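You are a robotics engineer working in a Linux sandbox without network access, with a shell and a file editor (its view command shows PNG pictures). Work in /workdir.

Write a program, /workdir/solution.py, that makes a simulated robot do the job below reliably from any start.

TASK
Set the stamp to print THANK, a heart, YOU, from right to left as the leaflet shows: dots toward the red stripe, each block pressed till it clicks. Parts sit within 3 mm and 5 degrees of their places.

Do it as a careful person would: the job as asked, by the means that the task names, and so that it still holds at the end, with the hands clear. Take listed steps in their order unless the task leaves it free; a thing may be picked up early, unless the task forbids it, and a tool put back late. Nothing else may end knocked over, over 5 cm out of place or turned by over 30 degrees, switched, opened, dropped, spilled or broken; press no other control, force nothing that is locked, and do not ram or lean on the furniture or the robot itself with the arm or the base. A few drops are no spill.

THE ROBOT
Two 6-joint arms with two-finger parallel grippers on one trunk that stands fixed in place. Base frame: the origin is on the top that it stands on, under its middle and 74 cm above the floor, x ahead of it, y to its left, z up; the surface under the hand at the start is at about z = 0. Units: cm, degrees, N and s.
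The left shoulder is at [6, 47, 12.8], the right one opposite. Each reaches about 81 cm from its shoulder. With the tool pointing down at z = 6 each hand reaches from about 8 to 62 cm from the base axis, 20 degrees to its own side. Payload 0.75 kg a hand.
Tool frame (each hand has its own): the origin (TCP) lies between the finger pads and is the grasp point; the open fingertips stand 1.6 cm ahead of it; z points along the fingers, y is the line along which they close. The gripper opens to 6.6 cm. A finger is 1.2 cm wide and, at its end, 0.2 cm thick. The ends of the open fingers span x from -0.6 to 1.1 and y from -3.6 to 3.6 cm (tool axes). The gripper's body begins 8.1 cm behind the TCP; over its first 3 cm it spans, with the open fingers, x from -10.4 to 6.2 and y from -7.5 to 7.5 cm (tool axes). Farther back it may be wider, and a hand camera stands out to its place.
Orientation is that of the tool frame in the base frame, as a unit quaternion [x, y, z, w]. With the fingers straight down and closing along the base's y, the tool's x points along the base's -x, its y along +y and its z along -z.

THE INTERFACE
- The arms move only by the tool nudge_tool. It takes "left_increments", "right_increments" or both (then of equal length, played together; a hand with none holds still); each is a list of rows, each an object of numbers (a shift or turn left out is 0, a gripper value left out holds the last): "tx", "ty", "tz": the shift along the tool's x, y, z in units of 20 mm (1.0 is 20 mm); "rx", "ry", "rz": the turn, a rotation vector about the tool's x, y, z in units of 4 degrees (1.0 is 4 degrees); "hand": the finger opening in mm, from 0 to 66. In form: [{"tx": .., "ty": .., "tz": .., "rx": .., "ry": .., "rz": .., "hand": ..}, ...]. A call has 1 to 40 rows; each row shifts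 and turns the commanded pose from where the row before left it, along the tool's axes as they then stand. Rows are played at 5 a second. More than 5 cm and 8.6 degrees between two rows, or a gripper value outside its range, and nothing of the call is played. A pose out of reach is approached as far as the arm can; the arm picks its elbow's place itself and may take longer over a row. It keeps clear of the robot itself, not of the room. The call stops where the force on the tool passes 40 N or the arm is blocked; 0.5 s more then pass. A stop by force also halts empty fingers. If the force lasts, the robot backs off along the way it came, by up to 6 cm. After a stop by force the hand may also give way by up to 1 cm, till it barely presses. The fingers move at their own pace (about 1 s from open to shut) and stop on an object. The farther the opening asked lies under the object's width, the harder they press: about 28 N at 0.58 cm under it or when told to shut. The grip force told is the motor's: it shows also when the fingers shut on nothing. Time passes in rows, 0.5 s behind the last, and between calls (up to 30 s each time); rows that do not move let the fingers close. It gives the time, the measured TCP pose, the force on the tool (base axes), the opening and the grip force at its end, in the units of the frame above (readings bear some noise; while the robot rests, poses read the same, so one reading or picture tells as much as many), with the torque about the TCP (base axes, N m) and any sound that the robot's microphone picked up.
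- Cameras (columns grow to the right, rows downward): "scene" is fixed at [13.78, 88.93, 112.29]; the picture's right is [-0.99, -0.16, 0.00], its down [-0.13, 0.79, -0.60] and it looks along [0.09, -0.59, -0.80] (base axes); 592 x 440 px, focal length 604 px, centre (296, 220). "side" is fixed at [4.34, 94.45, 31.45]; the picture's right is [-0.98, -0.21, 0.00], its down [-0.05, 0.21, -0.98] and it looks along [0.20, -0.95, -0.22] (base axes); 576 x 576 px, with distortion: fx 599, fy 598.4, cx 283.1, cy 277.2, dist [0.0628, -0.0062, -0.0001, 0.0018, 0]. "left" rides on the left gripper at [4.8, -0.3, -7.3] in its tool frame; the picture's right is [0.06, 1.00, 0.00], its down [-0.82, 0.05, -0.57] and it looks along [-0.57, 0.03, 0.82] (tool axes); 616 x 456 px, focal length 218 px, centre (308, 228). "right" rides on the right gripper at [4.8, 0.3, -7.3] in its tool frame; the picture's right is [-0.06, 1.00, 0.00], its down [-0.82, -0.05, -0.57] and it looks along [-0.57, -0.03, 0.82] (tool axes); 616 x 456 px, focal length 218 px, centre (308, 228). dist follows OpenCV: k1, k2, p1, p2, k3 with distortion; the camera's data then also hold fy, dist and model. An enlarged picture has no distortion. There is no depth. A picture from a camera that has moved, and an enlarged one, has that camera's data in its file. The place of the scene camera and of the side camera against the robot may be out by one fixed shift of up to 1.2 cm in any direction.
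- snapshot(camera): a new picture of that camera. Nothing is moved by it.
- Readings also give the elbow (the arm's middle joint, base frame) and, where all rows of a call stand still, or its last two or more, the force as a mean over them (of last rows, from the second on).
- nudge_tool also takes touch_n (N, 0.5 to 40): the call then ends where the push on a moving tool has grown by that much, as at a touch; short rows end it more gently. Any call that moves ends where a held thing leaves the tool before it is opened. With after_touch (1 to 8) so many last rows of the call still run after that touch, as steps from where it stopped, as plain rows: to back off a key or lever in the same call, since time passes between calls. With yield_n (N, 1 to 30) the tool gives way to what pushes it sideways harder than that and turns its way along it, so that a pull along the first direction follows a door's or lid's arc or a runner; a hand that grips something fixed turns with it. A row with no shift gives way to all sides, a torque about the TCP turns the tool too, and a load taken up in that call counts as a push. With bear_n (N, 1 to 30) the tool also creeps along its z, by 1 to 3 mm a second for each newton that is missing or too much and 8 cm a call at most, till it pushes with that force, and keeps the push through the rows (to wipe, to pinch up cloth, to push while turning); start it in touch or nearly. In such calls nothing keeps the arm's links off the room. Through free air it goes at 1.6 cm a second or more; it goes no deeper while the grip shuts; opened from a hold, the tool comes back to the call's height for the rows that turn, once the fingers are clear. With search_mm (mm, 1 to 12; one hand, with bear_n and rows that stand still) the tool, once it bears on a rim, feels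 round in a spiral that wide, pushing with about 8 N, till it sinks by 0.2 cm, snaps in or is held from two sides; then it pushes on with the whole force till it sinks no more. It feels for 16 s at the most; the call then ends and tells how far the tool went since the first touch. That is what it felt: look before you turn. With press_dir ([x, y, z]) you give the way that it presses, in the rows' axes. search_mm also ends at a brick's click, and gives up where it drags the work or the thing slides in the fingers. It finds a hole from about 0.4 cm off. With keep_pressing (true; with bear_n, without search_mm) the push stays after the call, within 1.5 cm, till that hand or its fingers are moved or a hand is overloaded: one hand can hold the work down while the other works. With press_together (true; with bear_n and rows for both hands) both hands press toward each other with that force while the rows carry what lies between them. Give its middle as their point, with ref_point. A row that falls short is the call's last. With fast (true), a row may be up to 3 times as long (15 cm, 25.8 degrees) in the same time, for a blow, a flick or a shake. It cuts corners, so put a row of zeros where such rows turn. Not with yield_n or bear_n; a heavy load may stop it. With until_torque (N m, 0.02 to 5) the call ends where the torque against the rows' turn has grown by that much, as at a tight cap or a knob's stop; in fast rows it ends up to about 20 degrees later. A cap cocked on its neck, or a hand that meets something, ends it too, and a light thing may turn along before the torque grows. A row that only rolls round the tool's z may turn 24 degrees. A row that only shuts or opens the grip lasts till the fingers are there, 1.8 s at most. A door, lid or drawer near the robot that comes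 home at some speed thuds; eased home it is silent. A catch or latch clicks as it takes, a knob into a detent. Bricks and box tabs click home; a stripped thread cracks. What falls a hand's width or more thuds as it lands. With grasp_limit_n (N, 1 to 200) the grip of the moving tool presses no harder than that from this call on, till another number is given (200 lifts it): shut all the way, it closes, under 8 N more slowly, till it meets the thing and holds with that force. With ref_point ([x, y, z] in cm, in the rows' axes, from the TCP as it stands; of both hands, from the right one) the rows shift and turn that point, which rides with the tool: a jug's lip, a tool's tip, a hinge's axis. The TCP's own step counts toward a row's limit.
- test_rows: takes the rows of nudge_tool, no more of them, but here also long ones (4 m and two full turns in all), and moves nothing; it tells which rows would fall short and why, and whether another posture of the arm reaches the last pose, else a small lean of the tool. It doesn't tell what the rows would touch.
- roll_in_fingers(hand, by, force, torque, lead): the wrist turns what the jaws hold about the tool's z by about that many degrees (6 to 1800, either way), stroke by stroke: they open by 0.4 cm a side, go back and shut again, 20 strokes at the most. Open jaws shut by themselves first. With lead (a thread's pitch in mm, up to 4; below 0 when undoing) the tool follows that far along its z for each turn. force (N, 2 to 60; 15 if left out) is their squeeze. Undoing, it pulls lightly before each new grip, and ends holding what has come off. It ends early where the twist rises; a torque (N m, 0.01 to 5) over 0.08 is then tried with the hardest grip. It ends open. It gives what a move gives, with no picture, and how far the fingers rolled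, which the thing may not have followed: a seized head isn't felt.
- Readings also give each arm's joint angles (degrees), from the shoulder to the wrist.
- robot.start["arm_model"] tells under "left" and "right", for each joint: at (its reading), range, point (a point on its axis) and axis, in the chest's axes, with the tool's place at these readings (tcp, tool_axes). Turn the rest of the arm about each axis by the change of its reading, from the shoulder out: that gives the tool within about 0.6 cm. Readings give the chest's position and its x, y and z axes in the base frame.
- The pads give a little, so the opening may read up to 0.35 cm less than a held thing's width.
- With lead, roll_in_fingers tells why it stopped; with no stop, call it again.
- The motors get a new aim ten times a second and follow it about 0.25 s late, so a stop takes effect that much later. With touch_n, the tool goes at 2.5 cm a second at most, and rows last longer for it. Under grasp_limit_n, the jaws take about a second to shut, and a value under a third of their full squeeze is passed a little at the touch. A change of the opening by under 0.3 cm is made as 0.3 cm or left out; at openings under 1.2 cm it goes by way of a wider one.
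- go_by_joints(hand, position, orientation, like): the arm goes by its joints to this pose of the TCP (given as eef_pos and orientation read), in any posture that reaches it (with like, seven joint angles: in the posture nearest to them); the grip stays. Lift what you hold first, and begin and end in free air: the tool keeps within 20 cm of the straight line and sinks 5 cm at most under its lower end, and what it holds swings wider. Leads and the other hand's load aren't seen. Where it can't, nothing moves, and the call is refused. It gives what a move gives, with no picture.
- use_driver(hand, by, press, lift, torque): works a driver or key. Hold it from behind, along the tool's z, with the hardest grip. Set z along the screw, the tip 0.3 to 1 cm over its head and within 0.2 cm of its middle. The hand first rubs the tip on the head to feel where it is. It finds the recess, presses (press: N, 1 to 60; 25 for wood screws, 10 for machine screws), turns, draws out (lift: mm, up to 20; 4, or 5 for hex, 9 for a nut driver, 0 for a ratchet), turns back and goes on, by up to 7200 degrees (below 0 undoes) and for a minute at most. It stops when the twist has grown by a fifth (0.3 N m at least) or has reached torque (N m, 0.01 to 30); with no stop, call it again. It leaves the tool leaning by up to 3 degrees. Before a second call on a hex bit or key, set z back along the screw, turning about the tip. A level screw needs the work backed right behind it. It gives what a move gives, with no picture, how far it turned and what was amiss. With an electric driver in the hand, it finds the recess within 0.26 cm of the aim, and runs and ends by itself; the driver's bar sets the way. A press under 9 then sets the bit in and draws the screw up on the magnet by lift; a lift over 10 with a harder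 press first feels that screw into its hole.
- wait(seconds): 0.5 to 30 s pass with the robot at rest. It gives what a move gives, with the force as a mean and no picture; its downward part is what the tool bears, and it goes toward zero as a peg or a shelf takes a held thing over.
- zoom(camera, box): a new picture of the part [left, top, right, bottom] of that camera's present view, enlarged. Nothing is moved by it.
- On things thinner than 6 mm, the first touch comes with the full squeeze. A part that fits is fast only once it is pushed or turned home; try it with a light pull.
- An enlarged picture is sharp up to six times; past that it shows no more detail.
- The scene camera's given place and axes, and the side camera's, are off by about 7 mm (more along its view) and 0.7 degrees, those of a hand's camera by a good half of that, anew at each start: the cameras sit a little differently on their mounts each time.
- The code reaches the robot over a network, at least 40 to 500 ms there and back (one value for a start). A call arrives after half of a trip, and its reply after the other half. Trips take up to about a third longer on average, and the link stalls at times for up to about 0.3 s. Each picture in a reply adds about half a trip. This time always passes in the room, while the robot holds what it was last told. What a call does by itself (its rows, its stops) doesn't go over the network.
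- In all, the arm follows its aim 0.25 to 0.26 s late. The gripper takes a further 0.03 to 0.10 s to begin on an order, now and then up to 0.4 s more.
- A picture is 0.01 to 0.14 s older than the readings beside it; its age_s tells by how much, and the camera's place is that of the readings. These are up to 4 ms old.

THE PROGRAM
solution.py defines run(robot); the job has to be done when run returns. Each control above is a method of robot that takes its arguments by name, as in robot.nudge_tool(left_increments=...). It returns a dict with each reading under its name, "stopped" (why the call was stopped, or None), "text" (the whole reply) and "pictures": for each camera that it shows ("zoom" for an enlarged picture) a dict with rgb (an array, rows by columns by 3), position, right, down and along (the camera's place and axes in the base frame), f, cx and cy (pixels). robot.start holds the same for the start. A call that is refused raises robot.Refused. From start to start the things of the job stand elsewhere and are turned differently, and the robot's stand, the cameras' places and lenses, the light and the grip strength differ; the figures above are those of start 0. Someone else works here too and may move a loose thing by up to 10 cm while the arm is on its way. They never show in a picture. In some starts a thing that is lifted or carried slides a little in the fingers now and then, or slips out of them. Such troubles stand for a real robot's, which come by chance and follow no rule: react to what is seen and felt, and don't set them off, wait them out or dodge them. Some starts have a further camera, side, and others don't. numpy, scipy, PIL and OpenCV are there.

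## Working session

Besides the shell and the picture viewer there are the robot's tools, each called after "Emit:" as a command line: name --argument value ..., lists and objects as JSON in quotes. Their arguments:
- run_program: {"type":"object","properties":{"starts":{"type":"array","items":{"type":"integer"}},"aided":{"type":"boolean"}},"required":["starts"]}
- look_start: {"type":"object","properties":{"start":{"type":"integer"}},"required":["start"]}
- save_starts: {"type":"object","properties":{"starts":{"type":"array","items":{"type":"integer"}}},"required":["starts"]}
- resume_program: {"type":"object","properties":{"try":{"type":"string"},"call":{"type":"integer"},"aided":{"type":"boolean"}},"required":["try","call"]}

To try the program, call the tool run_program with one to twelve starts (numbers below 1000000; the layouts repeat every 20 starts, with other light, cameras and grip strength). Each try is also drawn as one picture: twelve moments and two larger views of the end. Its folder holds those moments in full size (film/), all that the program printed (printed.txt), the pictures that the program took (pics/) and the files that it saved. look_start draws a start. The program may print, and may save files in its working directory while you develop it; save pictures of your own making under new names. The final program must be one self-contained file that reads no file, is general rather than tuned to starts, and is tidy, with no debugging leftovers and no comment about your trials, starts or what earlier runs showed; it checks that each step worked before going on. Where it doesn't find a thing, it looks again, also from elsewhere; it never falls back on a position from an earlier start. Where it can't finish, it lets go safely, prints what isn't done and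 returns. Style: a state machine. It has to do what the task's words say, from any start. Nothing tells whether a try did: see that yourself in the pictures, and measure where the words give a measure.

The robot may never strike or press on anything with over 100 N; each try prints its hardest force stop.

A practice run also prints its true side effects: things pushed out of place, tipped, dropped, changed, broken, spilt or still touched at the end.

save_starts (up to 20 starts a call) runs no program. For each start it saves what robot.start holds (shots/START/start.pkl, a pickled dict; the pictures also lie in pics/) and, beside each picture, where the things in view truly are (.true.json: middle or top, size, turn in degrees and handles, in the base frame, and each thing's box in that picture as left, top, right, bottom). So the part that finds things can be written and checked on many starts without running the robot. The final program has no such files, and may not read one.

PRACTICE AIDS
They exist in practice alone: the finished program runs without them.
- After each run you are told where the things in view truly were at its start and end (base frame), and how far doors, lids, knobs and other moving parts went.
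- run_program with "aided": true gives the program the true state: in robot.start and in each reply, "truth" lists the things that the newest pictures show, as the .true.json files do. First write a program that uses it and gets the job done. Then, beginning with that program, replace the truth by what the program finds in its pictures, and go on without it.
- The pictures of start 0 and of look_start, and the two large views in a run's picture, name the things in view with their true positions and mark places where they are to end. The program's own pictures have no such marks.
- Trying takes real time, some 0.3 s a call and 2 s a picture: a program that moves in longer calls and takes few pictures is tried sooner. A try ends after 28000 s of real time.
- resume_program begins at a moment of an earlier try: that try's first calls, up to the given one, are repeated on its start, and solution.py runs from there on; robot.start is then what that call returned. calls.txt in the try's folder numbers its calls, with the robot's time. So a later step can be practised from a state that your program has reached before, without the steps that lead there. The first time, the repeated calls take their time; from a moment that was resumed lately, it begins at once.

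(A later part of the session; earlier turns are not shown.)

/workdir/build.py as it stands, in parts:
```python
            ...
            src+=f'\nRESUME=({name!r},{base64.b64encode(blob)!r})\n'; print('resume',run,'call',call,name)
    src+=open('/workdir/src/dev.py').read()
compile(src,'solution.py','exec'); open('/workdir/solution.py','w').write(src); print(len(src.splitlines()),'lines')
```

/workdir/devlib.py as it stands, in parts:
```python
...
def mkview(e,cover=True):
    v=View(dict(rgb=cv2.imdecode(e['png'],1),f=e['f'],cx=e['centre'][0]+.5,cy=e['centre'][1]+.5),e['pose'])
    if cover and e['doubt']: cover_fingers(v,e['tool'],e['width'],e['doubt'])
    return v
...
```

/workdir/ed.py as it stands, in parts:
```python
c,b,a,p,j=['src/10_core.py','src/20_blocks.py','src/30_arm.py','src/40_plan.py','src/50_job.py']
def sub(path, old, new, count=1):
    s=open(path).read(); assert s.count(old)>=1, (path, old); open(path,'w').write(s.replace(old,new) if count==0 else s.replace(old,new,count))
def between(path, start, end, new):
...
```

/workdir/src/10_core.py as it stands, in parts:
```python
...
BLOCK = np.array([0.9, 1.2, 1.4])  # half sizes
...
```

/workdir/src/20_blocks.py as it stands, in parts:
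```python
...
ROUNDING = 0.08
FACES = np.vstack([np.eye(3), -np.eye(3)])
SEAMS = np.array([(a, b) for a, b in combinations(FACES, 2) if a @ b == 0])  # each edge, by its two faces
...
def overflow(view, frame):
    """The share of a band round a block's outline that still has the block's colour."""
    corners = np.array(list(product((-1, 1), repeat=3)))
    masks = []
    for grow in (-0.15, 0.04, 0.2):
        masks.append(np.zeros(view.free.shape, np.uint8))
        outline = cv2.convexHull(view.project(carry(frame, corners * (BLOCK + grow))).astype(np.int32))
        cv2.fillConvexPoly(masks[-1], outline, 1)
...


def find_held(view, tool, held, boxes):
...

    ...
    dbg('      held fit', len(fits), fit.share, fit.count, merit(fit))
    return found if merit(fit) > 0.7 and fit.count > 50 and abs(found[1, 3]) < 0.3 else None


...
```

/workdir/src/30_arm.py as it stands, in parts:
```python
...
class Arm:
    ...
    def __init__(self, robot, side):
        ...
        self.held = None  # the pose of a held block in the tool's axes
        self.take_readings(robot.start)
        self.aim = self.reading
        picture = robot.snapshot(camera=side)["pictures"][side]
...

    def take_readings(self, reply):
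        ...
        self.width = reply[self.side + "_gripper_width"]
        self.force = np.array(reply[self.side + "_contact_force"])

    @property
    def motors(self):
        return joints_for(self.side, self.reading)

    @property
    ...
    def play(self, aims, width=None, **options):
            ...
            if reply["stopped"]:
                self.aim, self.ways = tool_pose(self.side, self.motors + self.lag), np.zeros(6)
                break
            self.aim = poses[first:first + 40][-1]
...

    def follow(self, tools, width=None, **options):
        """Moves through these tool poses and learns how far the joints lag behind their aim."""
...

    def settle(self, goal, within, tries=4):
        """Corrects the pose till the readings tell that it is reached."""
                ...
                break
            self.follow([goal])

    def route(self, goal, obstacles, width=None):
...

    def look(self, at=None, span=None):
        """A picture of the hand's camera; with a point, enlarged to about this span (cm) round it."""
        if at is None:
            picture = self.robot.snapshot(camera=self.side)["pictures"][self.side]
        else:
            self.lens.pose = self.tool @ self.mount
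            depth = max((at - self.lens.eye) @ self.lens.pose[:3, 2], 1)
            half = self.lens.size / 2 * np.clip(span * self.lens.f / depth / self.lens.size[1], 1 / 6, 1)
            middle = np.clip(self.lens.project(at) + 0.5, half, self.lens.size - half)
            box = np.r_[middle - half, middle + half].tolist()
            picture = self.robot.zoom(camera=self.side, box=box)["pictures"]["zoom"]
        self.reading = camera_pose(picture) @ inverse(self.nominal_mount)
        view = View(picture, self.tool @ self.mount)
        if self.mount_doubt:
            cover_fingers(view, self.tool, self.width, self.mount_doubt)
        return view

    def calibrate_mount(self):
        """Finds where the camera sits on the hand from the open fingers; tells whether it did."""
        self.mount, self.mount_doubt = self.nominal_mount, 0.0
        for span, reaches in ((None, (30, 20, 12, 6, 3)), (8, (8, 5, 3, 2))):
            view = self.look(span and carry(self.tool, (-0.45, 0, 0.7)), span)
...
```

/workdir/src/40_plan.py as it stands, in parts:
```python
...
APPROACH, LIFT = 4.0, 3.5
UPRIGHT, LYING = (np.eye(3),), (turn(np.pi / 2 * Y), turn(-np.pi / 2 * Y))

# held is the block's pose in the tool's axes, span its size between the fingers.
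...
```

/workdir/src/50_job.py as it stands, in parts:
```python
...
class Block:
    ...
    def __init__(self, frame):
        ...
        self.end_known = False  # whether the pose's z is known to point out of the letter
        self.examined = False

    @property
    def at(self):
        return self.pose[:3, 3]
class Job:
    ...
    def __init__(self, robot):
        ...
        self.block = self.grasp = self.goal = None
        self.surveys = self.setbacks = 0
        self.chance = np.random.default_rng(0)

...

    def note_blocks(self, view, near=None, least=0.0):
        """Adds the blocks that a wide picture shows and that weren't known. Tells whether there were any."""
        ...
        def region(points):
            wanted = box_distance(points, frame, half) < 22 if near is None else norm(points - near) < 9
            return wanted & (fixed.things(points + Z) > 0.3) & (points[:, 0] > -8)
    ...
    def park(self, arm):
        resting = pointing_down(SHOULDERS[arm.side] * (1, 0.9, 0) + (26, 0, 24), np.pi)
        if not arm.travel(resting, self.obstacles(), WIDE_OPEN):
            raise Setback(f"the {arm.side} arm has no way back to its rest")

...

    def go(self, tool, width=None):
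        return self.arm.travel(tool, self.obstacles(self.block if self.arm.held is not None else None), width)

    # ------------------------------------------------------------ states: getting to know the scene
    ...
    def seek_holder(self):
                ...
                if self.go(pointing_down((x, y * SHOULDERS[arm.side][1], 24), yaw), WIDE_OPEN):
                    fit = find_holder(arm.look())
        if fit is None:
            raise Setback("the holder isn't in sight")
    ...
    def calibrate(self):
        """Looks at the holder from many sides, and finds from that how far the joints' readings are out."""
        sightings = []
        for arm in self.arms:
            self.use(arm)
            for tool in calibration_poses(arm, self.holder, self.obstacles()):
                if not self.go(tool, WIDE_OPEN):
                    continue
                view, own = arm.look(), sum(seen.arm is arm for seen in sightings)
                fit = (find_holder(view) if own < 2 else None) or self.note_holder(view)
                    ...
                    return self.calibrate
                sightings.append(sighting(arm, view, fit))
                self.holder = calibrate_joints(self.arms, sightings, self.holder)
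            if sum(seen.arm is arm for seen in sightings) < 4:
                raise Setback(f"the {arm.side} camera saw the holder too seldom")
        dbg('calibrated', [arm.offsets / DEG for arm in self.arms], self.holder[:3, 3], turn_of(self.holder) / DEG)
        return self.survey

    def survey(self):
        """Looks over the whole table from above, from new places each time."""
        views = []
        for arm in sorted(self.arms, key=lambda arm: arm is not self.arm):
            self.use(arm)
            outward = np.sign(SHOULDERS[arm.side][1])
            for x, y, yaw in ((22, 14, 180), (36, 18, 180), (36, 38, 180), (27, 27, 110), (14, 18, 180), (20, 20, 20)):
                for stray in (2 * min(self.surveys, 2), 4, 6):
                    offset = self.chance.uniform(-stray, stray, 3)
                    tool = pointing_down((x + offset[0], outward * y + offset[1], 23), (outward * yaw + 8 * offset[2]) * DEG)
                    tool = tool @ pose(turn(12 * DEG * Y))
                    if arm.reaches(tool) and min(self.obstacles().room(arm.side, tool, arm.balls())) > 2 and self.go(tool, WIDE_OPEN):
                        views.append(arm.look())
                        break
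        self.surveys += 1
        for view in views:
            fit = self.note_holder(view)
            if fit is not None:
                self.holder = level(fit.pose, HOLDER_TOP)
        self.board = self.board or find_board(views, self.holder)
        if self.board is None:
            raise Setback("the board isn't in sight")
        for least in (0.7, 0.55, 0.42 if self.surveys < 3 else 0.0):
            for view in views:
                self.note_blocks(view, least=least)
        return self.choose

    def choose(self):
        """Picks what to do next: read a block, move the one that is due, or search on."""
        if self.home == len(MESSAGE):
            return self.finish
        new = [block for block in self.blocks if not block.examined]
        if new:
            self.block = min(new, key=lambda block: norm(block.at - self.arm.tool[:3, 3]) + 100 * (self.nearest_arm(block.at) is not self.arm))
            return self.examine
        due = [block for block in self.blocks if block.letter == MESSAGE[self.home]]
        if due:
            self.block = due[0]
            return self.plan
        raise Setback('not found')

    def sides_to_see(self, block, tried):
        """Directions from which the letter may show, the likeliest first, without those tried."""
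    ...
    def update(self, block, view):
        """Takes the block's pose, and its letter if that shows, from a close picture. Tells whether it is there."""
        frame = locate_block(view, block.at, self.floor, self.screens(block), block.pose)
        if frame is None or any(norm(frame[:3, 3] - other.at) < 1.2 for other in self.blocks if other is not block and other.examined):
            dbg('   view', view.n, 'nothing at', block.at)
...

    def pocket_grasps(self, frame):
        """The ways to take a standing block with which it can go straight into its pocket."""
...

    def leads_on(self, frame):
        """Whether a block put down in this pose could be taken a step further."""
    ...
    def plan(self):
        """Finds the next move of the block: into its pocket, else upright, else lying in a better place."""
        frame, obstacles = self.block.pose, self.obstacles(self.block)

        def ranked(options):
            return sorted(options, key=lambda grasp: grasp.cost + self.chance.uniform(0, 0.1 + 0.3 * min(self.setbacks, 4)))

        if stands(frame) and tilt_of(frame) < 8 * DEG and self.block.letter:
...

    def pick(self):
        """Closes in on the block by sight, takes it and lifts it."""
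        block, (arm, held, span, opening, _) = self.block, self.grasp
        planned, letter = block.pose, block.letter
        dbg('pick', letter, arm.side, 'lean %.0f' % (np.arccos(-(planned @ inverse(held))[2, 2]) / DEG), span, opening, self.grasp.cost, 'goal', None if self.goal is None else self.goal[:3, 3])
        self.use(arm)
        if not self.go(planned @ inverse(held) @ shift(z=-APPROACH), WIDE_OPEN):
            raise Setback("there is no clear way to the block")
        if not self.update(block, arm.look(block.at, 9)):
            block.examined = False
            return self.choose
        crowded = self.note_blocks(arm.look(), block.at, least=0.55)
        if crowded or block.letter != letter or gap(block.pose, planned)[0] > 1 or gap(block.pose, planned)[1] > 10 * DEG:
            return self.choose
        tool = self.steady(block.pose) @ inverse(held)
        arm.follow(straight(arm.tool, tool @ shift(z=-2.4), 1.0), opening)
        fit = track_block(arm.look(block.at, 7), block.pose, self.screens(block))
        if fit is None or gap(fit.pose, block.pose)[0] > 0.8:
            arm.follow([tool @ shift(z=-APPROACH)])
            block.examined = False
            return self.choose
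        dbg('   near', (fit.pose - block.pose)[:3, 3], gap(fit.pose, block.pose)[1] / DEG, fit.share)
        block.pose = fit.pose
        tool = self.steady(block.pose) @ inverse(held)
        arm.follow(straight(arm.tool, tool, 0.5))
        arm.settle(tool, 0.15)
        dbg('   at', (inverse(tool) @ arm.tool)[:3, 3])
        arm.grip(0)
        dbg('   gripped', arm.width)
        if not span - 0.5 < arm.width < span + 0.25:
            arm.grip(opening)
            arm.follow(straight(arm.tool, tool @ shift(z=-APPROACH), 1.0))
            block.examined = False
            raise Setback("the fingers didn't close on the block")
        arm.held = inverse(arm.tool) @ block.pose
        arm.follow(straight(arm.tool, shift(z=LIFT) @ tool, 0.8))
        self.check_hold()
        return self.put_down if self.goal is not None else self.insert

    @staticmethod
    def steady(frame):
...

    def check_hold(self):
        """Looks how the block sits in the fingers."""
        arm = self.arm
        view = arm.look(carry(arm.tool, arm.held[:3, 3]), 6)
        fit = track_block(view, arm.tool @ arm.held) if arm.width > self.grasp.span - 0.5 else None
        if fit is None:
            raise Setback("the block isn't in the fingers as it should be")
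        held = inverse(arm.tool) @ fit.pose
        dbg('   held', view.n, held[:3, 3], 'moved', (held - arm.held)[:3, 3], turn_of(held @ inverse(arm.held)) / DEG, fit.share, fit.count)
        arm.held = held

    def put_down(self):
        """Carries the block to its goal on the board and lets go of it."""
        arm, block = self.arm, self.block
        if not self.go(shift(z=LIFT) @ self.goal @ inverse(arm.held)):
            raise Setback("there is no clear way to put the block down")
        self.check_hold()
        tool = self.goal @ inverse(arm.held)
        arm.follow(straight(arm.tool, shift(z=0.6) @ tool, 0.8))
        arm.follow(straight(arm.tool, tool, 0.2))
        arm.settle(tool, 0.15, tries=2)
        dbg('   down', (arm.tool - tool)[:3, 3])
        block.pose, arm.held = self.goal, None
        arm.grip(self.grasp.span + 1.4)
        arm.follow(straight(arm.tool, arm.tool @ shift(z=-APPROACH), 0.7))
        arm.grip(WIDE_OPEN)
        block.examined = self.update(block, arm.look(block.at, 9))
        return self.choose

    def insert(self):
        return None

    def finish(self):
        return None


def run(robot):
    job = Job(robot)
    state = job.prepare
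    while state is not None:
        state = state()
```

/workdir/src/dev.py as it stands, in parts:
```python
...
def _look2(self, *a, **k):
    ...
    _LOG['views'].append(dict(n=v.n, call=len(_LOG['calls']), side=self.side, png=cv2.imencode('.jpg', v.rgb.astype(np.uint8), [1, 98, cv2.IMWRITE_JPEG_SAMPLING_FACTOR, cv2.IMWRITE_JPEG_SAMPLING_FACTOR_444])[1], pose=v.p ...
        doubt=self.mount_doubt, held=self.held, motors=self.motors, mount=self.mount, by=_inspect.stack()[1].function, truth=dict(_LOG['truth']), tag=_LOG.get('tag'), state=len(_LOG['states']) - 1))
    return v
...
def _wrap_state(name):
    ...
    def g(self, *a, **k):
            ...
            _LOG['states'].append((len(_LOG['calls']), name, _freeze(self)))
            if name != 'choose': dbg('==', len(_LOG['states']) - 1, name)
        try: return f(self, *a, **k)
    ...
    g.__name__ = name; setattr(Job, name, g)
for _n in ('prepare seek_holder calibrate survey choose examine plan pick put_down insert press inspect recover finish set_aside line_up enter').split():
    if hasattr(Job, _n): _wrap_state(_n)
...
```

View /workdir/v/a.jpg

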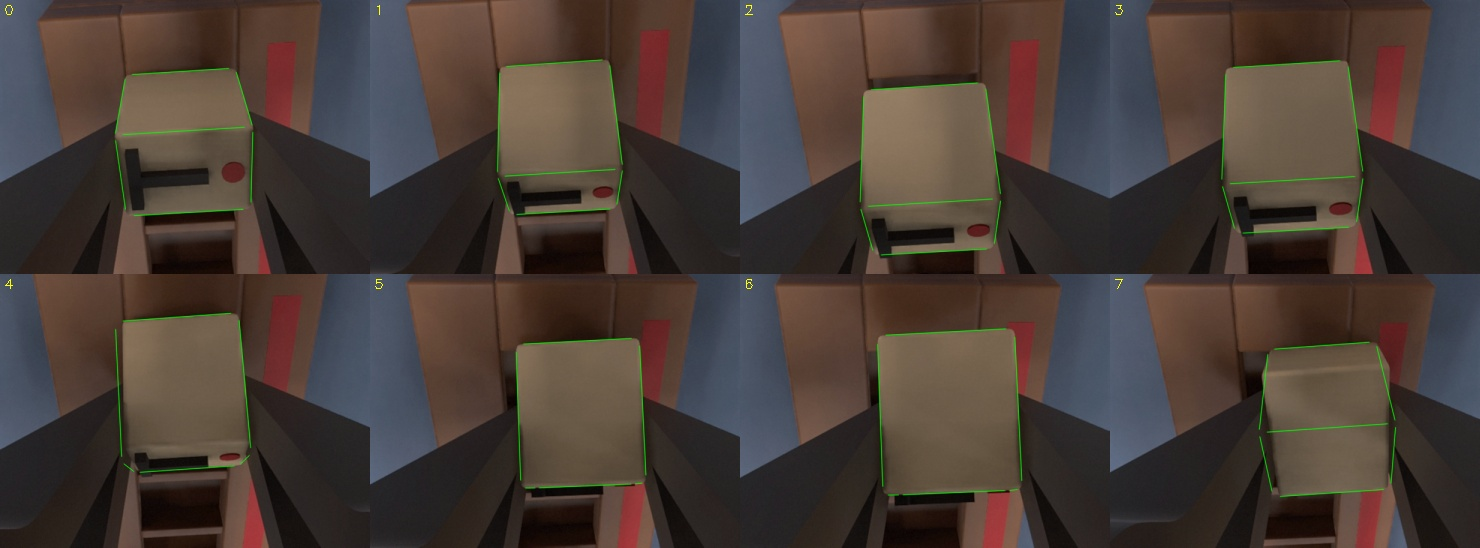

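```bash
cd /workdir && python3 - <<'E'
from ed import *
sub(b,'merit(fit) > 0.7 and','merit(fit) > 0.76 and')
# ---- arm
sub(a,'''        self.take_readings(robot.start)
''','''        self.clicked = False
        self.brown = 1.7
        self.take_readings(robot.start)
''')
sub(a,'''        self.force = np.array(reply[self.side + "_contact_force"])
''','''        self.force = np.array(reply[self.side + "_contact_force"])
        self.listen(reply)

    def listen(self, reply):
        self.clicked |= any(sound in str(reply.get("heard")) for sound in ("snap", "click"))
''')
sub(a,'''                self.aim, self.ways = tool_pose(self.side, self.motors + self.lag), np.zeros(6)
''','''                self.aim, self.ways = self.reading, np.zeros(6)
''')
between(a,'    def follow(','    def settle(','''    def follow(self, tools, width=None, learn=1.0, **options):
        """Moves through these tool poses, and learns by this share how far the joints lag behind their aim."""
        aims, self.ways = self.aims_for(tools)
        reply = self.play(aims + aims[-1:], width, **options)
        if reply["stopped"]:
            raise Setback(f"the {self.side} arm was stopped: {reply['stopped']}")
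        self.lag = self.lag + learn * (joints_for(self.side, self.aim) - self.motors - self.ways * STICTION - self.lag)

    def relax(self):
        """Takes the push off whatever the hand bears on, without moving it."""
        self.ways = np.zeros(6)
        self.play([tool_pose(self.side, self.motors + self.lag)])

    def rise(self, height):
        tools = [tool for tool in straight(self.tool, shift(z=height) @ self.tool, 0.7) if self.reaches(tool, -5 * DEG)]
        if tools:
            self.follow(tools)

''')
sub(a,'            self.follow([goal])\n','            self.follow([goal], learn=0.7)\n')
between(a,'    def look(','    def calibrate_mount','''    def look(self, at=None, span=None):
        """A picture of the hand's camera; with a point, enlarged to about this span (cm) round it."""
        if at is None:
            reply = self.robot.snapshot(camera=self.side)
        else:
            self.lens.pose = self.tool @ self.mount
            depth = max((at - self.lens.eye) @ self.lens.pose[:3, 2], 1)
            half = self.lens.size / 2 * np.clip(span * self.lens.f / depth / self.lens.size[1], 1 / 6, 1)
            middle = np.clip(self.lens.project(at) + 0.5, half, self.lens.size - half)
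            reply = self.robot.zoom(camera=self.side, box=np.r_[middle - half, middle + half].tolist())
        picture = reply["pictures"][self.side if at is None else "zoom"]
        self.listen(reply)
        self.reading = camera_pose(picture) @ inverse(self.nominal_mount)
        view = View(picture, self.tool @ self.mount, self.brown)
        if self.mount_doubt:
            cover_fingers(view, self.tool, self.width, self.mount_doubt)
        if self.held is not None and at is None:
            view.cover(carry(self.tool @ self.held, CORNERS * (BLOCK + 0.3)))
        return view

''')
sub(b,'''    corners = np.array(list(product((-1, 1), repeat=3)))
    masks''','''    masks''')
sub(b,'carry(frame, corners * (BLOCK + grow))','carry(frame, CORNERS * (BLOCK + grow))')
sub(b,'FACES = np.vstack','CORNERS = np.array(list(product((-1, 1), repeat=3)))\nFACES = np.vstack')
sub(p,'UPRIGHT, LYING = (np.eye(3),), (turn(np.pi / 2 * Y), turn(-np.pi / 2 * Y))','''UPRIGHT, LYING = (np.eye(3),), (turn(np.pi / 2 * Y), turn(-np.pi / 2 * Y))
OTHER_WAYS = (turn(np.pi / 2 * X), turn(-np.pi / 2 * X), turn(np.pi * Y))''')

# ---- job
sub(j,'''        self.examined = False

    @property''','''        self.examined = False
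        self.handled = 0  # how often it was reached for while unread

    @property''')
sub(j,'''        self.surveys = self.setbacks = 0
''','''        self.last_seen = None  # where the block that is due went missing
        self.surveys = 0
        self.steps = self.setbacks = self.searches = self.misses = 0  # counted for the block that is due
        self.faults = []
''')
sub(j,'''    def go(self, tool, width=None):
        return self.arm.travel(tool, self.obstacles(self.block if self.arm.held is not None else None), width)
''','''    def go(self, tool):
        """Takes the working hand to a pose, wide open unless it holds the block. Tells whether it could."""
        if self.arm.held is None:
            return self.arm.travel(tool, self.obstacles(), WIDE_OPEN)
        return self.arm.travel(tool, self.obstacles(self.block))

    def overlook(self, x, y, yaw, stray):
        """A wide picture from above, from about this place, or None."""
        arm = self.arm
        for stray in (stray, 4, 6, 9):
            offset = self.chance.uniform(-stray, stray, 3)
            tool = pointing_down((x + offset[0], y + offset[1], 23), yaw + 8 * offset[2] * DEG) @ pose(turn(12 * DEG * Y))
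            if arm.reaches(tool) and min(self.obstacles().room(arm.side, tool, arm.balls())) > 2 and self.go(tool):
                return arm.look()
        return None
''')
sub(j,', WIDE_OPEN):\n                    fit = find_holder(arm.look())','):\n                    fit = find_holder(arm.look())')
sub(j,'self.go(tool, WIDE_OPEN)','self.go(tool)',0)
sub(j,'self.go(planned @ inverse(held) @ shift(z=-APPROACH), WIDE_OPEN)','self.go(planned @ inverse(held) @ shift(z=-APPROACH))')
sub(j,'''        sightings = []
        for arm in self.arms:
            self.use(arm)
''','''        sightings = []
        for arm in self.arms:
            self.use(arm)
            browns = []
''')
sub(j,'''                sightings.append(sighting(arm, view, fit))
''','''                sightings.append(sighting(arm, view, fit))
                browns.append(brownness(view, fit.pose))
''')
sub(j,'''            if sum(seen.arm is arm for seen in sightings) < 4:
                raise Setback(f"the {arm.side} camera saw the holder too seldom")
''','''            if len(browns) < 4:
                raise Setback(f"the {arm.side} camera saw the holder too seldom")
            arm.brown = np.median(browns)
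''')
sub(j,'view, own = arm.look(), sum(seen.arm is arm for seen in sightings)','view, own = arm.look(), len(browns)')
sub(j,"turn_of(self.holder) / DEG)","turn_of(self.holder) / DEG, [round(arm.brown, 2) for arm in self.arms])")
between(j,'    def survey(','    def sides_to_see','''    def survey(self):
        """Looks over the whole table from above, from new places each time."""
        views = []
        for arm in sorted(self.arms, key=lambda arm: arm is not self.arm):
            self.use(arm)
            outward = np.sign(SHOULDERS[arm.side][1])
            for x, y, yaw in ((22, 14, 180), (36, 18, 180), (36, 38, 180), (27, 27, 110), (14, 18, 180), (20, 20, 20)):
                views.append(self.overlook(x, outward * y, outward * yaw * DEG, 2 * min(self.surveys, 2)))
        views = [view for view in views if view is not None]
        self.surveys += 1
        fit = max(filter(None, map(self.note_holder, views)), key=lambda fit: fit.count, default=None)
        if fit is None:
            raise Setback("the holder isn't in sight")
        if gap(fit.pose, self.holder)[0] > 1:
            self.holder = level(fit.pose, HOLDER_TOP)
        self.board = self.board or find_board(views, self.holder)
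        if self.board is None:
            raise Setback("the board isn't in sight")
        for least, view in product((0.7, 0.55, 0.42 if self.searches < 3 else 0.0), views):
            self.note_blocks(view, least=least)
        return self.choose

    def search(self):
        """Looks for the block that is due: round the place where it was last, and then everywhere."""
        self.searches += 1
        if self.searches > 8:
            return self.give_up
        for block in self.blocks:
            block.examined &= block.letter is not None and self.searches % 4 != 0
        if self.last_seen is None or self.searches % 2 == 0:
            return self.survey
        self.use(self.nearest_arm(self.last_seen))
        toward = self.last_seen - SHOULDERS[self.arm.side]
        views = []
        for yaw in np.arctan2(toward[1], toward[0]) + np.array([90, 180, 270]) * DEG:
            short = np.clip(norm(toward[:2]) - 44, 0, 20) * unit(toward[:2])
            views.append(self.overlook(*self.last_seen[:2] - short, yaw, min(self.searches - 1, 4)))
        for least, view in product((0.7, 0.55, 0.42), filter(None, views)):
            self.note_blocks(view, self.last_seen, 16, least)
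        return self.choose

    def choose(self):
        """Picks what to do next: read a block, move the one that is due, turn an unread one, or search."""
        if self.home == len(MESSAGE):
            return self.finish
        new = [block for block in self.blocks if not block.examined]
        due = [block for block in self.blocks if block.letter == MESSAGE[self.home]]
        unread = [block for block in self.blocks if not (block.letter or stands(block.pose) and block.end_known)
                  and block.handled < 2 + self.searches]
        if new:
            self.block = min(new, key=lambda block: norm(block.at - self.arm.tool[:3, 3])
                             + 100 * (self.nearest_arm(block.at) is not self.arm))
            return self.examine
        if due or unread:
            self.block = (due or sorted(unread, key=lambda block: block.handled))[0]
            self.block.handled += not due
            self.last_seen = self.block.at if due else self.last_seen
            return self.plan
        return self.search

''')
sub(j,'''    def note_blocks(self, view, near=None, least=0.0):''','''    def note_blocks(self, view, near=None, radius=9, least=0.0):''')
sub(j,'norm(points - near) < 9','norm(points - near) < radius')
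sub(j,'''        frame = locate_block(view, block.at, self.floor, self.screens(block), block.pose)
''','''        seats = [self.seat(index) for index in range(self.home, len(MESSAGE))]
        expected = [block.pose] + [shift(z=0.1) @ seat for seat in seats if gap(seat, block.pose)[0] < 2.5]
        frame = locate_block(view, block.at, self.floor, self.screens(block), expected)
''')
between(j,'    def pocket_grasps','    def leads_on','''    def pocket_cost(self, arm, held):
        """A cost for putting a block that is held so into the pocket that is due; infinite if it can't be done."""
        seat = self.seat(self.home)
        tool = seat @ inverse(held)
        upright = -held[2, 2] > np.cos(13 * DEG) and abs(held[1, 1]) > 0.98
        if not (upright and 1.4 < held[2, 3] < 2.45 and abs(held[0, 3] - GRIP_X) < 0.4) \\
                or norm((tool[:3, 3] - SHOULDERS[arm.side])[:2]) > 54:
            return np.inf
        hidden = tool[:3, 0] @ seat[:3, 0] > 0  # the blocks that are set would hide the pocket
        return hidden + 2 * max(ease(arm, tool), ease(arm, shift(z=4) @ tool))

    def pocket_grasps(self, frame):
        """The ways to take a standing block with which it can go straight into its pocket."""
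        found = [grasp._replace(cost=grasp.cost + self.pocket_cost(arm, grasp.held)) for arm in self.arms
                 for grasp in grasps(arm, frame, self.obstacles(self.block), (0,), closings=(1,), depth=FINGERTIP + 0.3)]
        return [grasp for grasp in found if grasp.cost < np.inf]

''')
sub(j,'''        frame, obstacles = self.block.pose, self.obstacles(self.block)

        def ranked''','''        frame, obstacles = self.block.pose, self.obstacles(self.block)
        if self.block.letter and self.in_pocket(frame):
            return self.tamp

        def ranked''')
between(j,'    def pick(','    @staticmethod','''    def pick(self):
        """Closes in on the block by sight, takes it and lifts it."""
        block, (arm, held, span, opening, _) = self.block, self.grasp
        planned, letter = block.pose, block.letter
        dbg('pick', letter, arm.side, 'lean %.0f' % (np.arccos(-(planned @ inverse(held))[2, 2]) / DEG), span, opening, self.grasp.cost, 'goal', None if self.goal is None else self.goal[:3, 3])
        self.use(arm)
        if not self.go(planned @ inverse(held) @ shift(z=-APPROACH)):
            raise Setback("there is no clear way to the block")
        if not self.update(block, arm.look(block.at, 9)):
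            block.examined = False
            return self.choose
        crowded = self.note_blocks(arm.look(), block.at, least=0.55)
        if crowded or block.letter != letter or gap(block.pose, planned)[0] > 1 or gap(block.pose, planned)[1] > 10 * DEG:
            return self.choose
        tool = self.steady(block.pose) @ inverse(held)
        arm.follow(straight(arm.tool, tool @ shift(z=-2.4), 1.0), opening)
        fit = track_block(arm.look(block.at, 7), block.pose, self.screens(block))
        if fit is None or gap(fit.pose, block.pose)[0] > 0.8:
            arm.follow([tool @ shift(z=-APPROACH)])
            block.examined = False
            return self.choose
        dbg('   near', (fit.pose - block.pose)[:3, 3], gap(fit.pose, block.pose)[1] / DEG, fit.share)
        block.pose = fit.pose
        tool = self.steady(block.pose) @ inverse(held)
        arm.follow(straight(arm.tool, tool, 0.5))
        arm.settle(tool, 0.15)
        arm.grip(0)
        dbg('   at', (inverse(tool) @ arm.tool)[:3, 3], 'gripped', arm.width)
        if not span - 0.5 < arm.width < span + 0.25:
            arm.grip(opening)
            arm.follow(straight(arm.tool, tool @ shift(z=-APPROACH), 1.0))
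            raise Setback("the fingers didn't close on the block")
        arm.held = inverse(arm.tool) @ block.pose
        arm.follow(straight(arm.tool, shift(z=LIFT) @ tool, 0.8))
        return self.carry_on

''')
between(j,'    def check_hold(',None,'''    def check_hold(self):
        """Looks how the block sits in the fingers."""
        arm = self.arm
        view = arm.look(carry(arm.tool, arm.held[:3, 3]), 6)
        held = find_held(view, arm.tool, arm.held, self.set_boxes()) if arm.width > 1.4 else None
        if held is None:
            raise Setback("the block isn't in the fingers as it should be")
        dbg('   held', view.n, held[:3, 3], 'moved', (held - arm.held)[:3, 3], turn_of(held @ inverse(arm.held)) / DEG)
        arm.held = held

    def fits_pocket(self):
        return self.block.letter == MESSAGE[self.home] and self.pocket_cost(self.arm, self.arm.held) < np.inf

    def fits_goal(self):
        arm, tool = self.arm, self.goal @ inverse(self.arm.held)
        obstacles = self.obstacles(self.block)
        return obstacles.things(self.goal[None, :3, 3])[0] > 2 and tool[2, 2] < -0.45 \\
            and obstacles.room(arm.side, tool, hand_balls(self.grasp.span + 1.4))[0] > -0.15 \\
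            and obstacles.room(arm.side, tool, hand_balls(self.grasp.span + 1.4))[1] > 0.2 and arm.reaches(tool)

    def carry_on(self):
        """Decides from how the block sits in the fingers where it goes."""
        self.check_hold()
        if self.goal is None and self.fits_pocket() and self.misses < 4:
            return self.line_up
        self.misses = 0
        if self.goal is None or not self.fits_goal():
            grasp = self.grasp._replace(held=self.arm.held)
            ways = product((True, False), [UPRIGHT] * self.block.end_known + [LYING, OTHER_WAYS])
            place = next(filter(None, (self.place_for(grasp, stances, onward) for onward, stances in ways)), None)
            if place is None:
                return self.let_go
            self.goal = place[1]
        return self.put_down

    def put_down(self):
        """Carries the block to its goal on the board and lets go of it."""
        arm, block = self.arm, self.block
        if not self.go(shift(z=LIFT) @ self.goal @ inverse(arm.held)):
            self.goal = None
            raise Setback("there is no clear way to put the block down")
        self.note_blocks(arm.look(), self.goal[:3, 3], 6, least=0.55)
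        before = arm.held
        self.check_hold()
        if not self.fits_goal() or gap(arm.held, before)[0] > 0.8:
            return self.carry_on
        tool = self.goal @ inverse(arm.held)
        arm.follow(straight(arm.tool, shift(z=0.6) @ tool, 0.8))
        arm.follow(straight(arm.tool, tool, 0.2))
        arm.settle(tool, 0.15, tries=2)
        dbg('   down', (arm.tool - tool)[:3, 3], arm.force)
        block.pose, arm.held = self.goal, None
        arm.grip(self.grasp.span + 1.4)
        arm.follow(straight(arm.tool, arm.tool @ shift(z=-APPROACH), 0.7))
        arm.grip(WIDE_OPEN)
        block.examined = self.update(block, arm.look(block.at, 9))
        return self.choose

    # ------------------------------------------------------------ states: setting a block

    def over_pocket(self, height):
        """The tool pose that holds the block's foot so high over the rim of its pocket."""
        return pocket_pose(self.holder, self.home) @ shift(z=height + BLOCK[2]) @ inverse(self.arm.held)

    def foot(self):
        """Where the held block's foot is, from the middle of its pocket's mouth."""
        return carry(inverse(pocket_pose(self.holder, self.home)) @ self.arm.tool @ self.arm.held, -BLOCK[2] * Z)

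    def in_pocket(self, frame):
        distance, angle = gap(frame, shift(z=0.2) @ self.seat(self.home))
        return distance < 0.6 and angle < 10 * DEG

    def sight_holder(self):
        """Takes the holder's pose from where the hand is; tells how far the pocket that is due has moved."""
        fit = self.note_holder(self.arm.look())
        if fit is None:
            raise Setback("the holder isn't where it was")
        moved = gap(pocket_pose(fit.pose, self.home), pocket_pose(self.holder, self.home))[0]
        dbg('   holder', fit.pose[:3, 3], turn_of(fit.pose) / DEG, fit.share, fit.count)
        self.holder = fit.pose
        return moved

    def line_up(self):
        """Brings the block over its pocket, clear of its neighbour's top."""
        if not self.go(self.over_pocket(3.6)):
            self.misses += 2
            raise Setback("there is no clear way to the pocket")
        moved, before = self.sight_holder(), self.arm.held
        self.check_hold()
        if not self.fits_pocket():
            return self.carry_on
        return self.line_up if moved + gap(self.arm.held, before)[0] > 1 else self.enter

    def enter(self):
        """Lowers the block into its pocket in short steps, each corrected by the one before."""
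        arm = self.arm
        arm.follow([self.over_pocket(3.2)])
        arm.follow([self.over_pocket(2.8)])
        free = arm.force[2]
        for height in np.arange(2.45, -0.4, -0.35):
            arm.follow([self.over_pocket(height)], learn=0.45 * (height > 0.1))
            dbg('      step', height, 10 * self.foot(), arm.force)
            if height > 0.1 and arm.force[2] > free + 6:
                break
            if abs(height - 1.05) < 0.01:
                moved, before = self.sight_holder(), arm.held
                self.check_hold()
                if moved > 0.3 or gap(arm.held, before)[0] > 0.25:
                    break
        else:
            for depth in (0.55, 0.65):
                if self.foot()[2] > -0.25:
                    arm.follow([self.over_pocket(-depth)], learn=0)
                    dbg('      step', -depth, 10 * self.foot(), arm.force)
            if self.foot()[2] <= -0.25:
                return self.press
        dbg('   MISS', 10 * self.foot())
        self.misses += 1
        arm.relax()
        arm.rise(3.6 - self.foot()[2])
        return self.carry_on

    def press(self):
        """Pushes the block home till it clicks, and lets go of it."""
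        arm = self.arm
        arm.clicked = False
        for depth in np.arange(0.8, 3.3, 0.22):
            arm.follow([self.over_pocket(-depth)], learn=0)
            dbg('      press', depth, 10 * self.foot(), arm.force, arm.clicked)
            if arm.clicked or norm(arm.force) > 30 or self.foot()[2] < -POCKET_DEPTH - 0.3:
                break
        arm.relax()
        self.block.pose, arm.held = self.seat(self.home), None
        arm.grip(self.grasp.span + 1.4)
        arm.rise(APPROACH + 0.5)
        arm.grip(WIDE_OPEN)
        return self.inspect

    def inspect(self):
        """Looks whether the block is home; one that stands in its pocket but hasn't clicked is pressed again."""
        arm, block = self.arm, self.block
        self.sight_holder()
        seat = self.seat(self.home)
        fit = track_block(arm.look(seat[:3, 3] + Z, 7), seat, self.screens(block)[1:])
        dbg('   seated', arm.clicked, fit and (10 * (inverse(seat) @ fit.pose)[:3, 3], turn_of(inverse(seat) @ fit.pose) / DEG, fit.share))
        if not arm.clicked:
            if fit is None or not self.in_pocket(like(fit.pose, seat)):
                raise Setback("the block isn't in its pocket")
            if self.misses < 3:
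                return self.tamp
            self.faults.append(f"no click was heard from the {block.letter} block")
        dbg('SET', block.letter)
        self.blocks.remove(block)
        self.home += 1
        self.block = self.last_seen = None
        self.steps = self.setbacks = self.searches = self.misses = 0
        return self.choose

    def tamp(self):
        """Presses on the block in its pocket with the shut fingertips."""
        def tips_at(height):
            top = self.seat(self.home) @ shift(z=BLOCK[2] + RELIEF + height)
            return top @ pose(turn(np.pi * Y)) @ shift(-0.35, 0, -FINGERTIP)

        self.misses += 1
        self.use(min(self.arms, key=lambda arm: norm(SHOULDERS[arm.side] - tips_at(0)[:3, 3]) - 6 * (arm is self.arm)))
        arm = self.arm
        if not self.go(tips_at(3.5)) or self.sight_holder() > 1:
            return self.choose
        arm.grip(0)
        arm.clicked = False
        for height in np.arange(2.8, -3, -0.3):
            arm.follow([tips_at(height)], learn=0.5 * (height > 0.5))
            dbg('      tamp', height, 10 * (inverse(tips_at(0)) @ arm.tool)[:3, 3], arm.force, arm.clicked)
            if arm.clicked or norm(arm.force) > 32:
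                break
        arm.relax()
        arm.rise(3)
        arm.grip(WIDE_OPEN)
        return self.inspect

    # ------------------------------------------------------------ states: setbacks and the end

    def recover(self):
        """Frees the hand after a setback, and goes on from what it holds."""
        arm, block = self.arm, self.block
        if arm is None or self.board is None:
            return self.prepare
        arm.grip(None if arm.held is not None else min(arm.width + 1.4, WIDE_OPEN))
        if arm.held is not None and arm.width < 1.4:
            self.lose_block()
        if min(self.obstacles(block if arm.held is not None else None).room(arm.side, arm.tool, arm.balls())) < 2.5:
            arm.rise(3.5)
        if arm.held is None:
            if block is not None:
                block.examined = False
            return self.seek_holder if "holder" in self.trouble else self.choose
        if "holder" in self.trouble:
            return self.let_go
        return self.let_go if "in the fingers" in self.trouble and self.setbacks % 2 == 0 else self.carry_on

    def lose_block(self):
        """Notes that the block has left the fingers, and is somewhere under them."""
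        at = carry(self.arm.tool, self.arm.held[:3, 3])
        at[2] = self.floor(at[None])[0] + BLOCK[1]
        self.blocks.remove(self.block)
        self.block, self.last_seen, self.arm.held, self.searches = Block(shift(*at)), at, None, 0
        self.blocks.append(self.block)

    def let_go(self):
        """Lowers a block that can't be placed exactly over a free spot, and opens the fingers."""
        arm, obstacles = self.arm, self.obstacles(self.block)
        spots, room = free_spots(self.board, obstacles)
        reach = norm((spots - SHOULDERS[arm.side])[:, :2])
        for spot in spots[np.argsort(6 * np.exp(-room / 4) + 0.1 * np.abs(reach - 38))[:10]]:
            toward = spot - SHOULDERS[arm.side]
            tool = pointing_down(spot + (FINGERTIP + 2.3) * Z, np.arctan2(toward[1], toward[0]) + np.pi)
            if self.go(shift(z=LIFT) @ tool):
                arm.follow(straight(arm.tool, tool, 0.5))
                self.lose_block()
                arm.grip(WIDE_OPEN)
                arm.rise(APPROACH)
                return self.seek_holder if "holder" in self.trouble else self.choose
        raise Setback("there is no free spot for the block")

    def finish(self):
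        """Reads the finished line from above, parks the arms, and tells what is amiss."""
        unseen = set(range(self.home))
        for first, yaw in product((1, 4, 7), (180, 90, 0)):
            middle = self.seat(first)[:3, 3]
            if unseen & {first - 1, first, first + 1}:
                self.use(self.nearest_arm(middle))
                toward = SHOULDERS[self.arm.side] - middle
                sides = [looking_from(np.arctan2(toward[1], toward[0]) + (yaw + swing) * DEG + np.pi, 68) for swing in (0, 30, -30)]
                if any(self.go(tool) for _, tool in viewpoints(self.arm, middle + 2 * Z, sides, self.obstacles())):
                    fit = self.note_holder(self.arm.look())
                    view = self.arm.look(middle + Z, 9)
                    self.holder = self.holder if fit is None else fit.pose
                    unseen -= {index for index in (first - 1, first, first + 1) if self.shows_letter(view, index)}
        self.faults += [f"the {MESSAGE[index]} block couldn't be made out in its pocket" for index in sorted(unseen)]
        self.park(self.arm)
        return None

    def shows_letter(self, view, index):
        seat = self.seat(index)
        others = [box for other, box in enumerate(self.set_boxes()) if other != index]
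        frame = fit_block(view, seat, others + [holder_box(self.holder)], trust=(1 * DEG, 0.1)).pose
        reading = read_block(view, frame)
        dbg('   final', view.n, index, reading and reading.letter, 10 * (inverse(seat) @ frame)[:3, 3])
        return reading is not None and reading.letter == MESSAGE[index] and gap(reading.pose, seat)[1] < 5 * DEG \\
            and gap(reading.pose, seat)[0] < 0.3

    def give_up(self):
        """Puts down what is held and takes the hand clear."""
        try:
            if self.arm is not None and self.arm.held is not None:
                self.let_go()
            if self.arm is not None:
                self.park(self.arm)
        except (Setback, self.robot.Refused) as setback:
            self.faults.append(str(setback))
        return None

    def work(self, state):
        while state is not None:
            self.steps += 1
            try:
                state = state() if self.steps < 150 and self.setbacks < 16 else self.give_up()
            except (Setback, self.robot.Refused) as setback:
                self.trouble, state = str(setback), self.recover
                self.setbacks += 1
        if self.home < len(MESSAGE):
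            self.faults.append(f"not set: {', '.join(MESSAGE[self.home:])} ({self.trouble or 'the block was not found'})")
        print("Not done: " + "; ".join(self.faults) if self.faults else "All nine blocks are set, and each has clicked.")


def run(robot):
    job = Job(robot)
    job.work(job.prepare)
''')
sub(j,'        self.faults = []\n','        self.trouble, self.faults = "", []\n')
sub('src/dev.py','insert press inspect recover finish set_aside line_up enter','search carry_on press inspect tamp recover let_go finish give_up line_up enter')
sub('src/dev.py',"if name != 'choose': dbg","if name not in ('choose', 'plan'): dbg")
sub('src/dev.py',"doubt=self.mount_doubt,","doubt=self.mount_doubt, brown=self.brown,")
sub('devlib.py',"e['pose'])\n","e['pose'],e.get('brown',1.7))\n")
E
python3 build.py
```

```text
1845 lines
```

Emit:
run_program --starts '[0,1,3,9]' --aided true

```text
start 0: the program ran to its end; ended at 2286 s after 1168 calls; force stops 0; side effects: none; picture: runs/011_start0/film.png
truly, at the start (base frame, cm): letter a block middle [35.1, 37.9, 1.7], turned 106.0 degrees; heart type block middle [32.5, 25.3, 2.3], turned -90.0 degrees; letter k block middle [20.5, 42.1, 1.7], turned -161.0 degrees; letter n block middle [28.5, 25.0, 1.7], turned -57.0 degrees; letter h block middle [34.0, -5.6, 1.7], turned 142.0 degrees; letter o block middle [32.5, -14.5, 2.3], turned -90.0 degrees; letter t block middle [32.5, -19.7, 2.3], turned -90.0 degrees; letter u block middle [15.6, -3.3, 0.9], turned 14.0 degrees; letter y block middle [15.3, -20.7, 0.9], turned -148.0 degrees; letter e block middle [32.5, 30.5, 2.3], turned -90.0 degrees; brown type holder middle [28.0, 8.0, 1.9], turned -90.0 degrees; letter v block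 middle [25.0, -14.5, 2.3], turned -90.0 degrees; blue project board middle [36.5, 8.0, 0.4], turned -90.0 degrees; letter l block middle [25.0, 30.5, 2.3], turned -90.0 degrees; stamp leaflet middle [66.9, 2.6, 13.3], turned -90.0 degrees
truly, at the end (base frame, cm): letter a block middle [35.1, 37.9, 1.7], turned 105.0 degrees; heart type block middle [32.5, 25.3, 2.3], turned -90.0 degrees; letter k block middle [20.5, 42.1, 1.7], turned -161.0 degrees; letter n block middle [28.5, 25.0, 1.7], turned -56.0 degrees; letter h block middle [44.7, 41.1, 2.3], turned -8.0 degrees; letter o block middle [40.9, -18.4, 2.3], turned -97.0 degrees; letter t block middle [28.1, -0.7, 3.5], turned -91.0 degrees; letter u block middle [15.6, -3.3, 0.9], turned 14.0 degrees; letter y block middle [15.3, -20.7, 0.9], turned -148.0 degrees; letter e block middle [32.5, 30.5, 2.3], turned -90.0 degrees; letter l block middle [25.0, 30.5, 2.3], turned -90.0 degrees; letter v block middle [25.0, -14.5, 2.3], turned -90.0 degrees; brown type holder middle [28.1, 8.1, 1.9], turned -90.0 degrees; blue project board middle [36.5, 8.0, 0.4], turned -90.0 degrees
real 2158 cpu 550 views 337 Not done: not set: H, A, N, K, heart, Y, O, U (the holder isn't where it was)

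start 1: the program ran to its end; ended at 799 s after 565 calls; force stops 0; side effects: none; picture: runs/011_start1/film.png
truly, at the start (base frame, cm): letter a block middle [22.5, 30.7, 2.3], turned -90.0 degrees; heart type block middle [22.5, 20.3, 2.3], turned -90.0 degrees; letter k block middle [5.1, 31.3, 0.9], turned -156.0 degrees; letter n block middle [8.0, 20.1, 0.9], turned -158.0 degrees; letter h block middle [25.3, -9.6, 1.7], turned 43.0 degrees; letter o block middle [24.7, -21.2, 1.7], turned -179.0 degrees; letter t block middle [22.8, -30.2, 1.7], turned 115.0 degrees; letter u block middle [6.9, -11.3, 0.9], turned -175.0 degrees; letter y block middle [9.4, -23.2, 1.5], turned -180.0 degrees; blue project board middle [26.5, 3.0, 0.4], turned -90.0 degrees; letter v block middle [15.0, -19.5, 2.3], turned -90.0 degrees; letter e block middle [22.5, 25.5, 2.3], turned -90.0 degrees; brown type holder middle [18.0, 3.0, 1.9], turned -90.0 degrees; stamp leaflet middle [55.8, -1.0, 13.3], turned -93.0 degrees; letter l block middle [15.0, 25.5, 2.3], turned -90.0 degrees
truly, at the end (base frame, cm): letter a block middle [18.0, -1.4, 3.5], turned -90.0 degrees; heart type block middle [22.5, 20.3, 2.3], turned -90.0 degrees; letter k block middle [5.1, 31.3, 0.9], turned -156.0 degrees; letter n block middle [18.0, 0.8, 3.5], turned -90.0 degrees; letter h block middle [18.0, -3.6, 3.5], turned -90.0 degrees; letter o block middle [24.7, -21.2, 1.7], turned -179.0 degrees; letter t block middle [18.0, -5.8, 3.5], turned -90.0 degrees; letter u block middle [6.9, -11.3, 0.9], turned -175.0 degrees; letter y block middle [9.3, -23.2, 1.5], turned -180.0 degrees; letter e block middle [22.5, 25.5, 2.3], turned -90.0 degrees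; letter l block middle [15.0, 25.5, 2.3], turned -90.0 degrees; letter v block middle [15.0, -19.5, 2.3], turned -90.0 degrees
real 796 cpu 88 views 155 Not done: not set: K, heart, Y, O, U (there is no clear way to the block)

start 3: the program ran to its end; ended at 2387 s after 1782 calls; force stops 0; side effects: none; picture: runs/011_start3/film.png
truly, at the start (base frame, cm): letter a block middle [22.5, 25.7, 2.3], turned -90.0 degrees; heart type block middle [22.5, 15.3, 2.3], turned -90.0 degrees; letter k block middle [5.0, 24.4, 0.9], turned -180.0 degrees; letter n block middle [6.0, 8.0, 0.9], turned -158.0 degrees; letter h block middle [26.5, -14.3, 1.7], turned -10.0 degrees; letter o block middle [26.9, -26.7, 1.7], turned 12.0 degrees; letter t block middle [29.1, -32.8, 1.7], turned 91.0 degrees; letter u block middle [17.6, -20.2, 1.7], turned -58.0 degrees; letter y block middle [10.6, -29.0, 1.7], turned -176.0 degrees; blue project board middle [26.5, -2.0, 0.4], turned -90.0 degrees; stamp leaflet middle [56.7, -3.9, 13.3], turned -94.0 degrees; brown type holder middle [18.0, -2.0, 1.9], turned -90.0 degrees; letter e block middle [22.5, 20.5, 2.3], turned -90.0 degrees; letter v block middle [15.0, -24.5, 2.3], turned -90.0 degrees; letter l block middle [15.0, 20.5, 2.3], turned -90.0 degrees
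truly, at the end (base frame, cm): letter a block middle [18.3, -6.8, 3.5], turned -90.0 degrees; heart type block middle [18.3, -0.2, 3.5], turned -90.0 degrees; letter k block middle [18.3, -2.4, 3.5], turned -90.0 degrees; letter n block middle [18.3, -4.6, 3.5], turned -90.0 degrees; letter h block middle [18.3, -9.0, 3.5], turned -90.0 degrees; letter o block middle [18.3, 4.2, 3.5], turned -90.0 degrees; letter t block middle [18.3, -11.2, 3.5], turned -90.0 degrees; letter u block middle [18.2, 6.4, 3.5], turned -90.0 degrees; letter y block middle [18.3, 2.0, 3.5], turned -90.0 degrees; letter e block middle [22.5, 20.5, 2.3], turned -90.0 degrees; letter v block middle [15.0, -24.5, 2.3], turned -90.0 degrees; letter l block middle [15.0, 20.5, 2.3], turned -90.0 degrees
real 2174 cpu 184 views 537 Not done: the Y block couldn't be made out in its pocket; the O block couldn't be made out in its pocket; the U block couldn't be made out in its pocket

start 9: the program ran to its end; ended at 1034 s after 552 calls; force stops 0; side effects: none; picture: runs/011_start9/film.png
truly, at the start (base frame, cm): letter a block middle [27.5, 20.7, 2.3], turned -90.0 degrees; heart type block middle [32.0, 8.3, 1.7], turned -93.0 degrees; letter k block middle [10.2, 17.2, 0.9], turned 86.0 degrees; letter n block middle [13.3, 1.6, 1.3], turned -105.0 degrees; letter h block middle [30.9, -25.9, 1.7], turned 24.0 degrees; letter o block middle [31.9, -31.6, 1.7], turned -55.0 degrees; letter t block middle [28.6, -39.1, 1.7], turned 91.0 degrees; letter u block middle [17.0, -25.3, 1.7], turned 166.0 degrees; letter y block middle [22.9, -40.8, 1.7], turned -103.0 degrees; letter v block middle [20.0, -29.5, 2.3], turned -90.0 degrees; brown type holder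 middle [23.0, -7.0, 1.9], turned -90.0 degrees; blue project board middle [31.5, -7.0, 0.4], turned -90.0 degrees; stamp leaflet middle [59.5, -15.8, 13.3], turned -91.0 degrees; letter e block middle [27.5, 15.5, 2.3], turned -90.0 degrees
truly, at the end (base frame, cm): letter a block middle [27.5, 20.7, 2.3], turned -90.0 degrees; heart type block middle [32.0, 8.3, 1.7], turned -93.0 degrees; letter k block middle [10.2, 17.2, 0.9], turned 86.0 degrees; letter n block middle [13.3, 1.6, 1.2], turned -105.0 degrees; letter h block middle [30.9, -25.9, 1.7], turned 24.0 degrees; letter o block middle [31.9, -31.6, 1.7], turned -54.0 degrees; letter t block middle [42.4, -38.8, 1.7], turned -169.0 degrees; letter u block middle [17.0, -25.3, 1.7], turned 166.0 degrees; letter y block middle [22.9, -40.8, 1.7], turned -103.0 degrees; letter v block middle [20.0, -29.5, 2.3], turned -90.0 degrees; letter e block middle [27.5, 15.5, 2.3], turned -90.0 degrees; letter l block middle [20.0, 15.5, 2.3], turned -90.0 degrees; stamp leaflet middle [59.5, -15.8, 13.3], turned -91.0 degrees; blue project board middle [31.5, -7.0, 0.4], turned -90.0 degrees; brown type holder middle [23.0, -7.0, 1.9], turned -90.0 degrees
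real 1011 cpu 228 views 170 Not done: not set: T, H, A, N, K, heart, Y, O, U (the holder isn't where it was)
```

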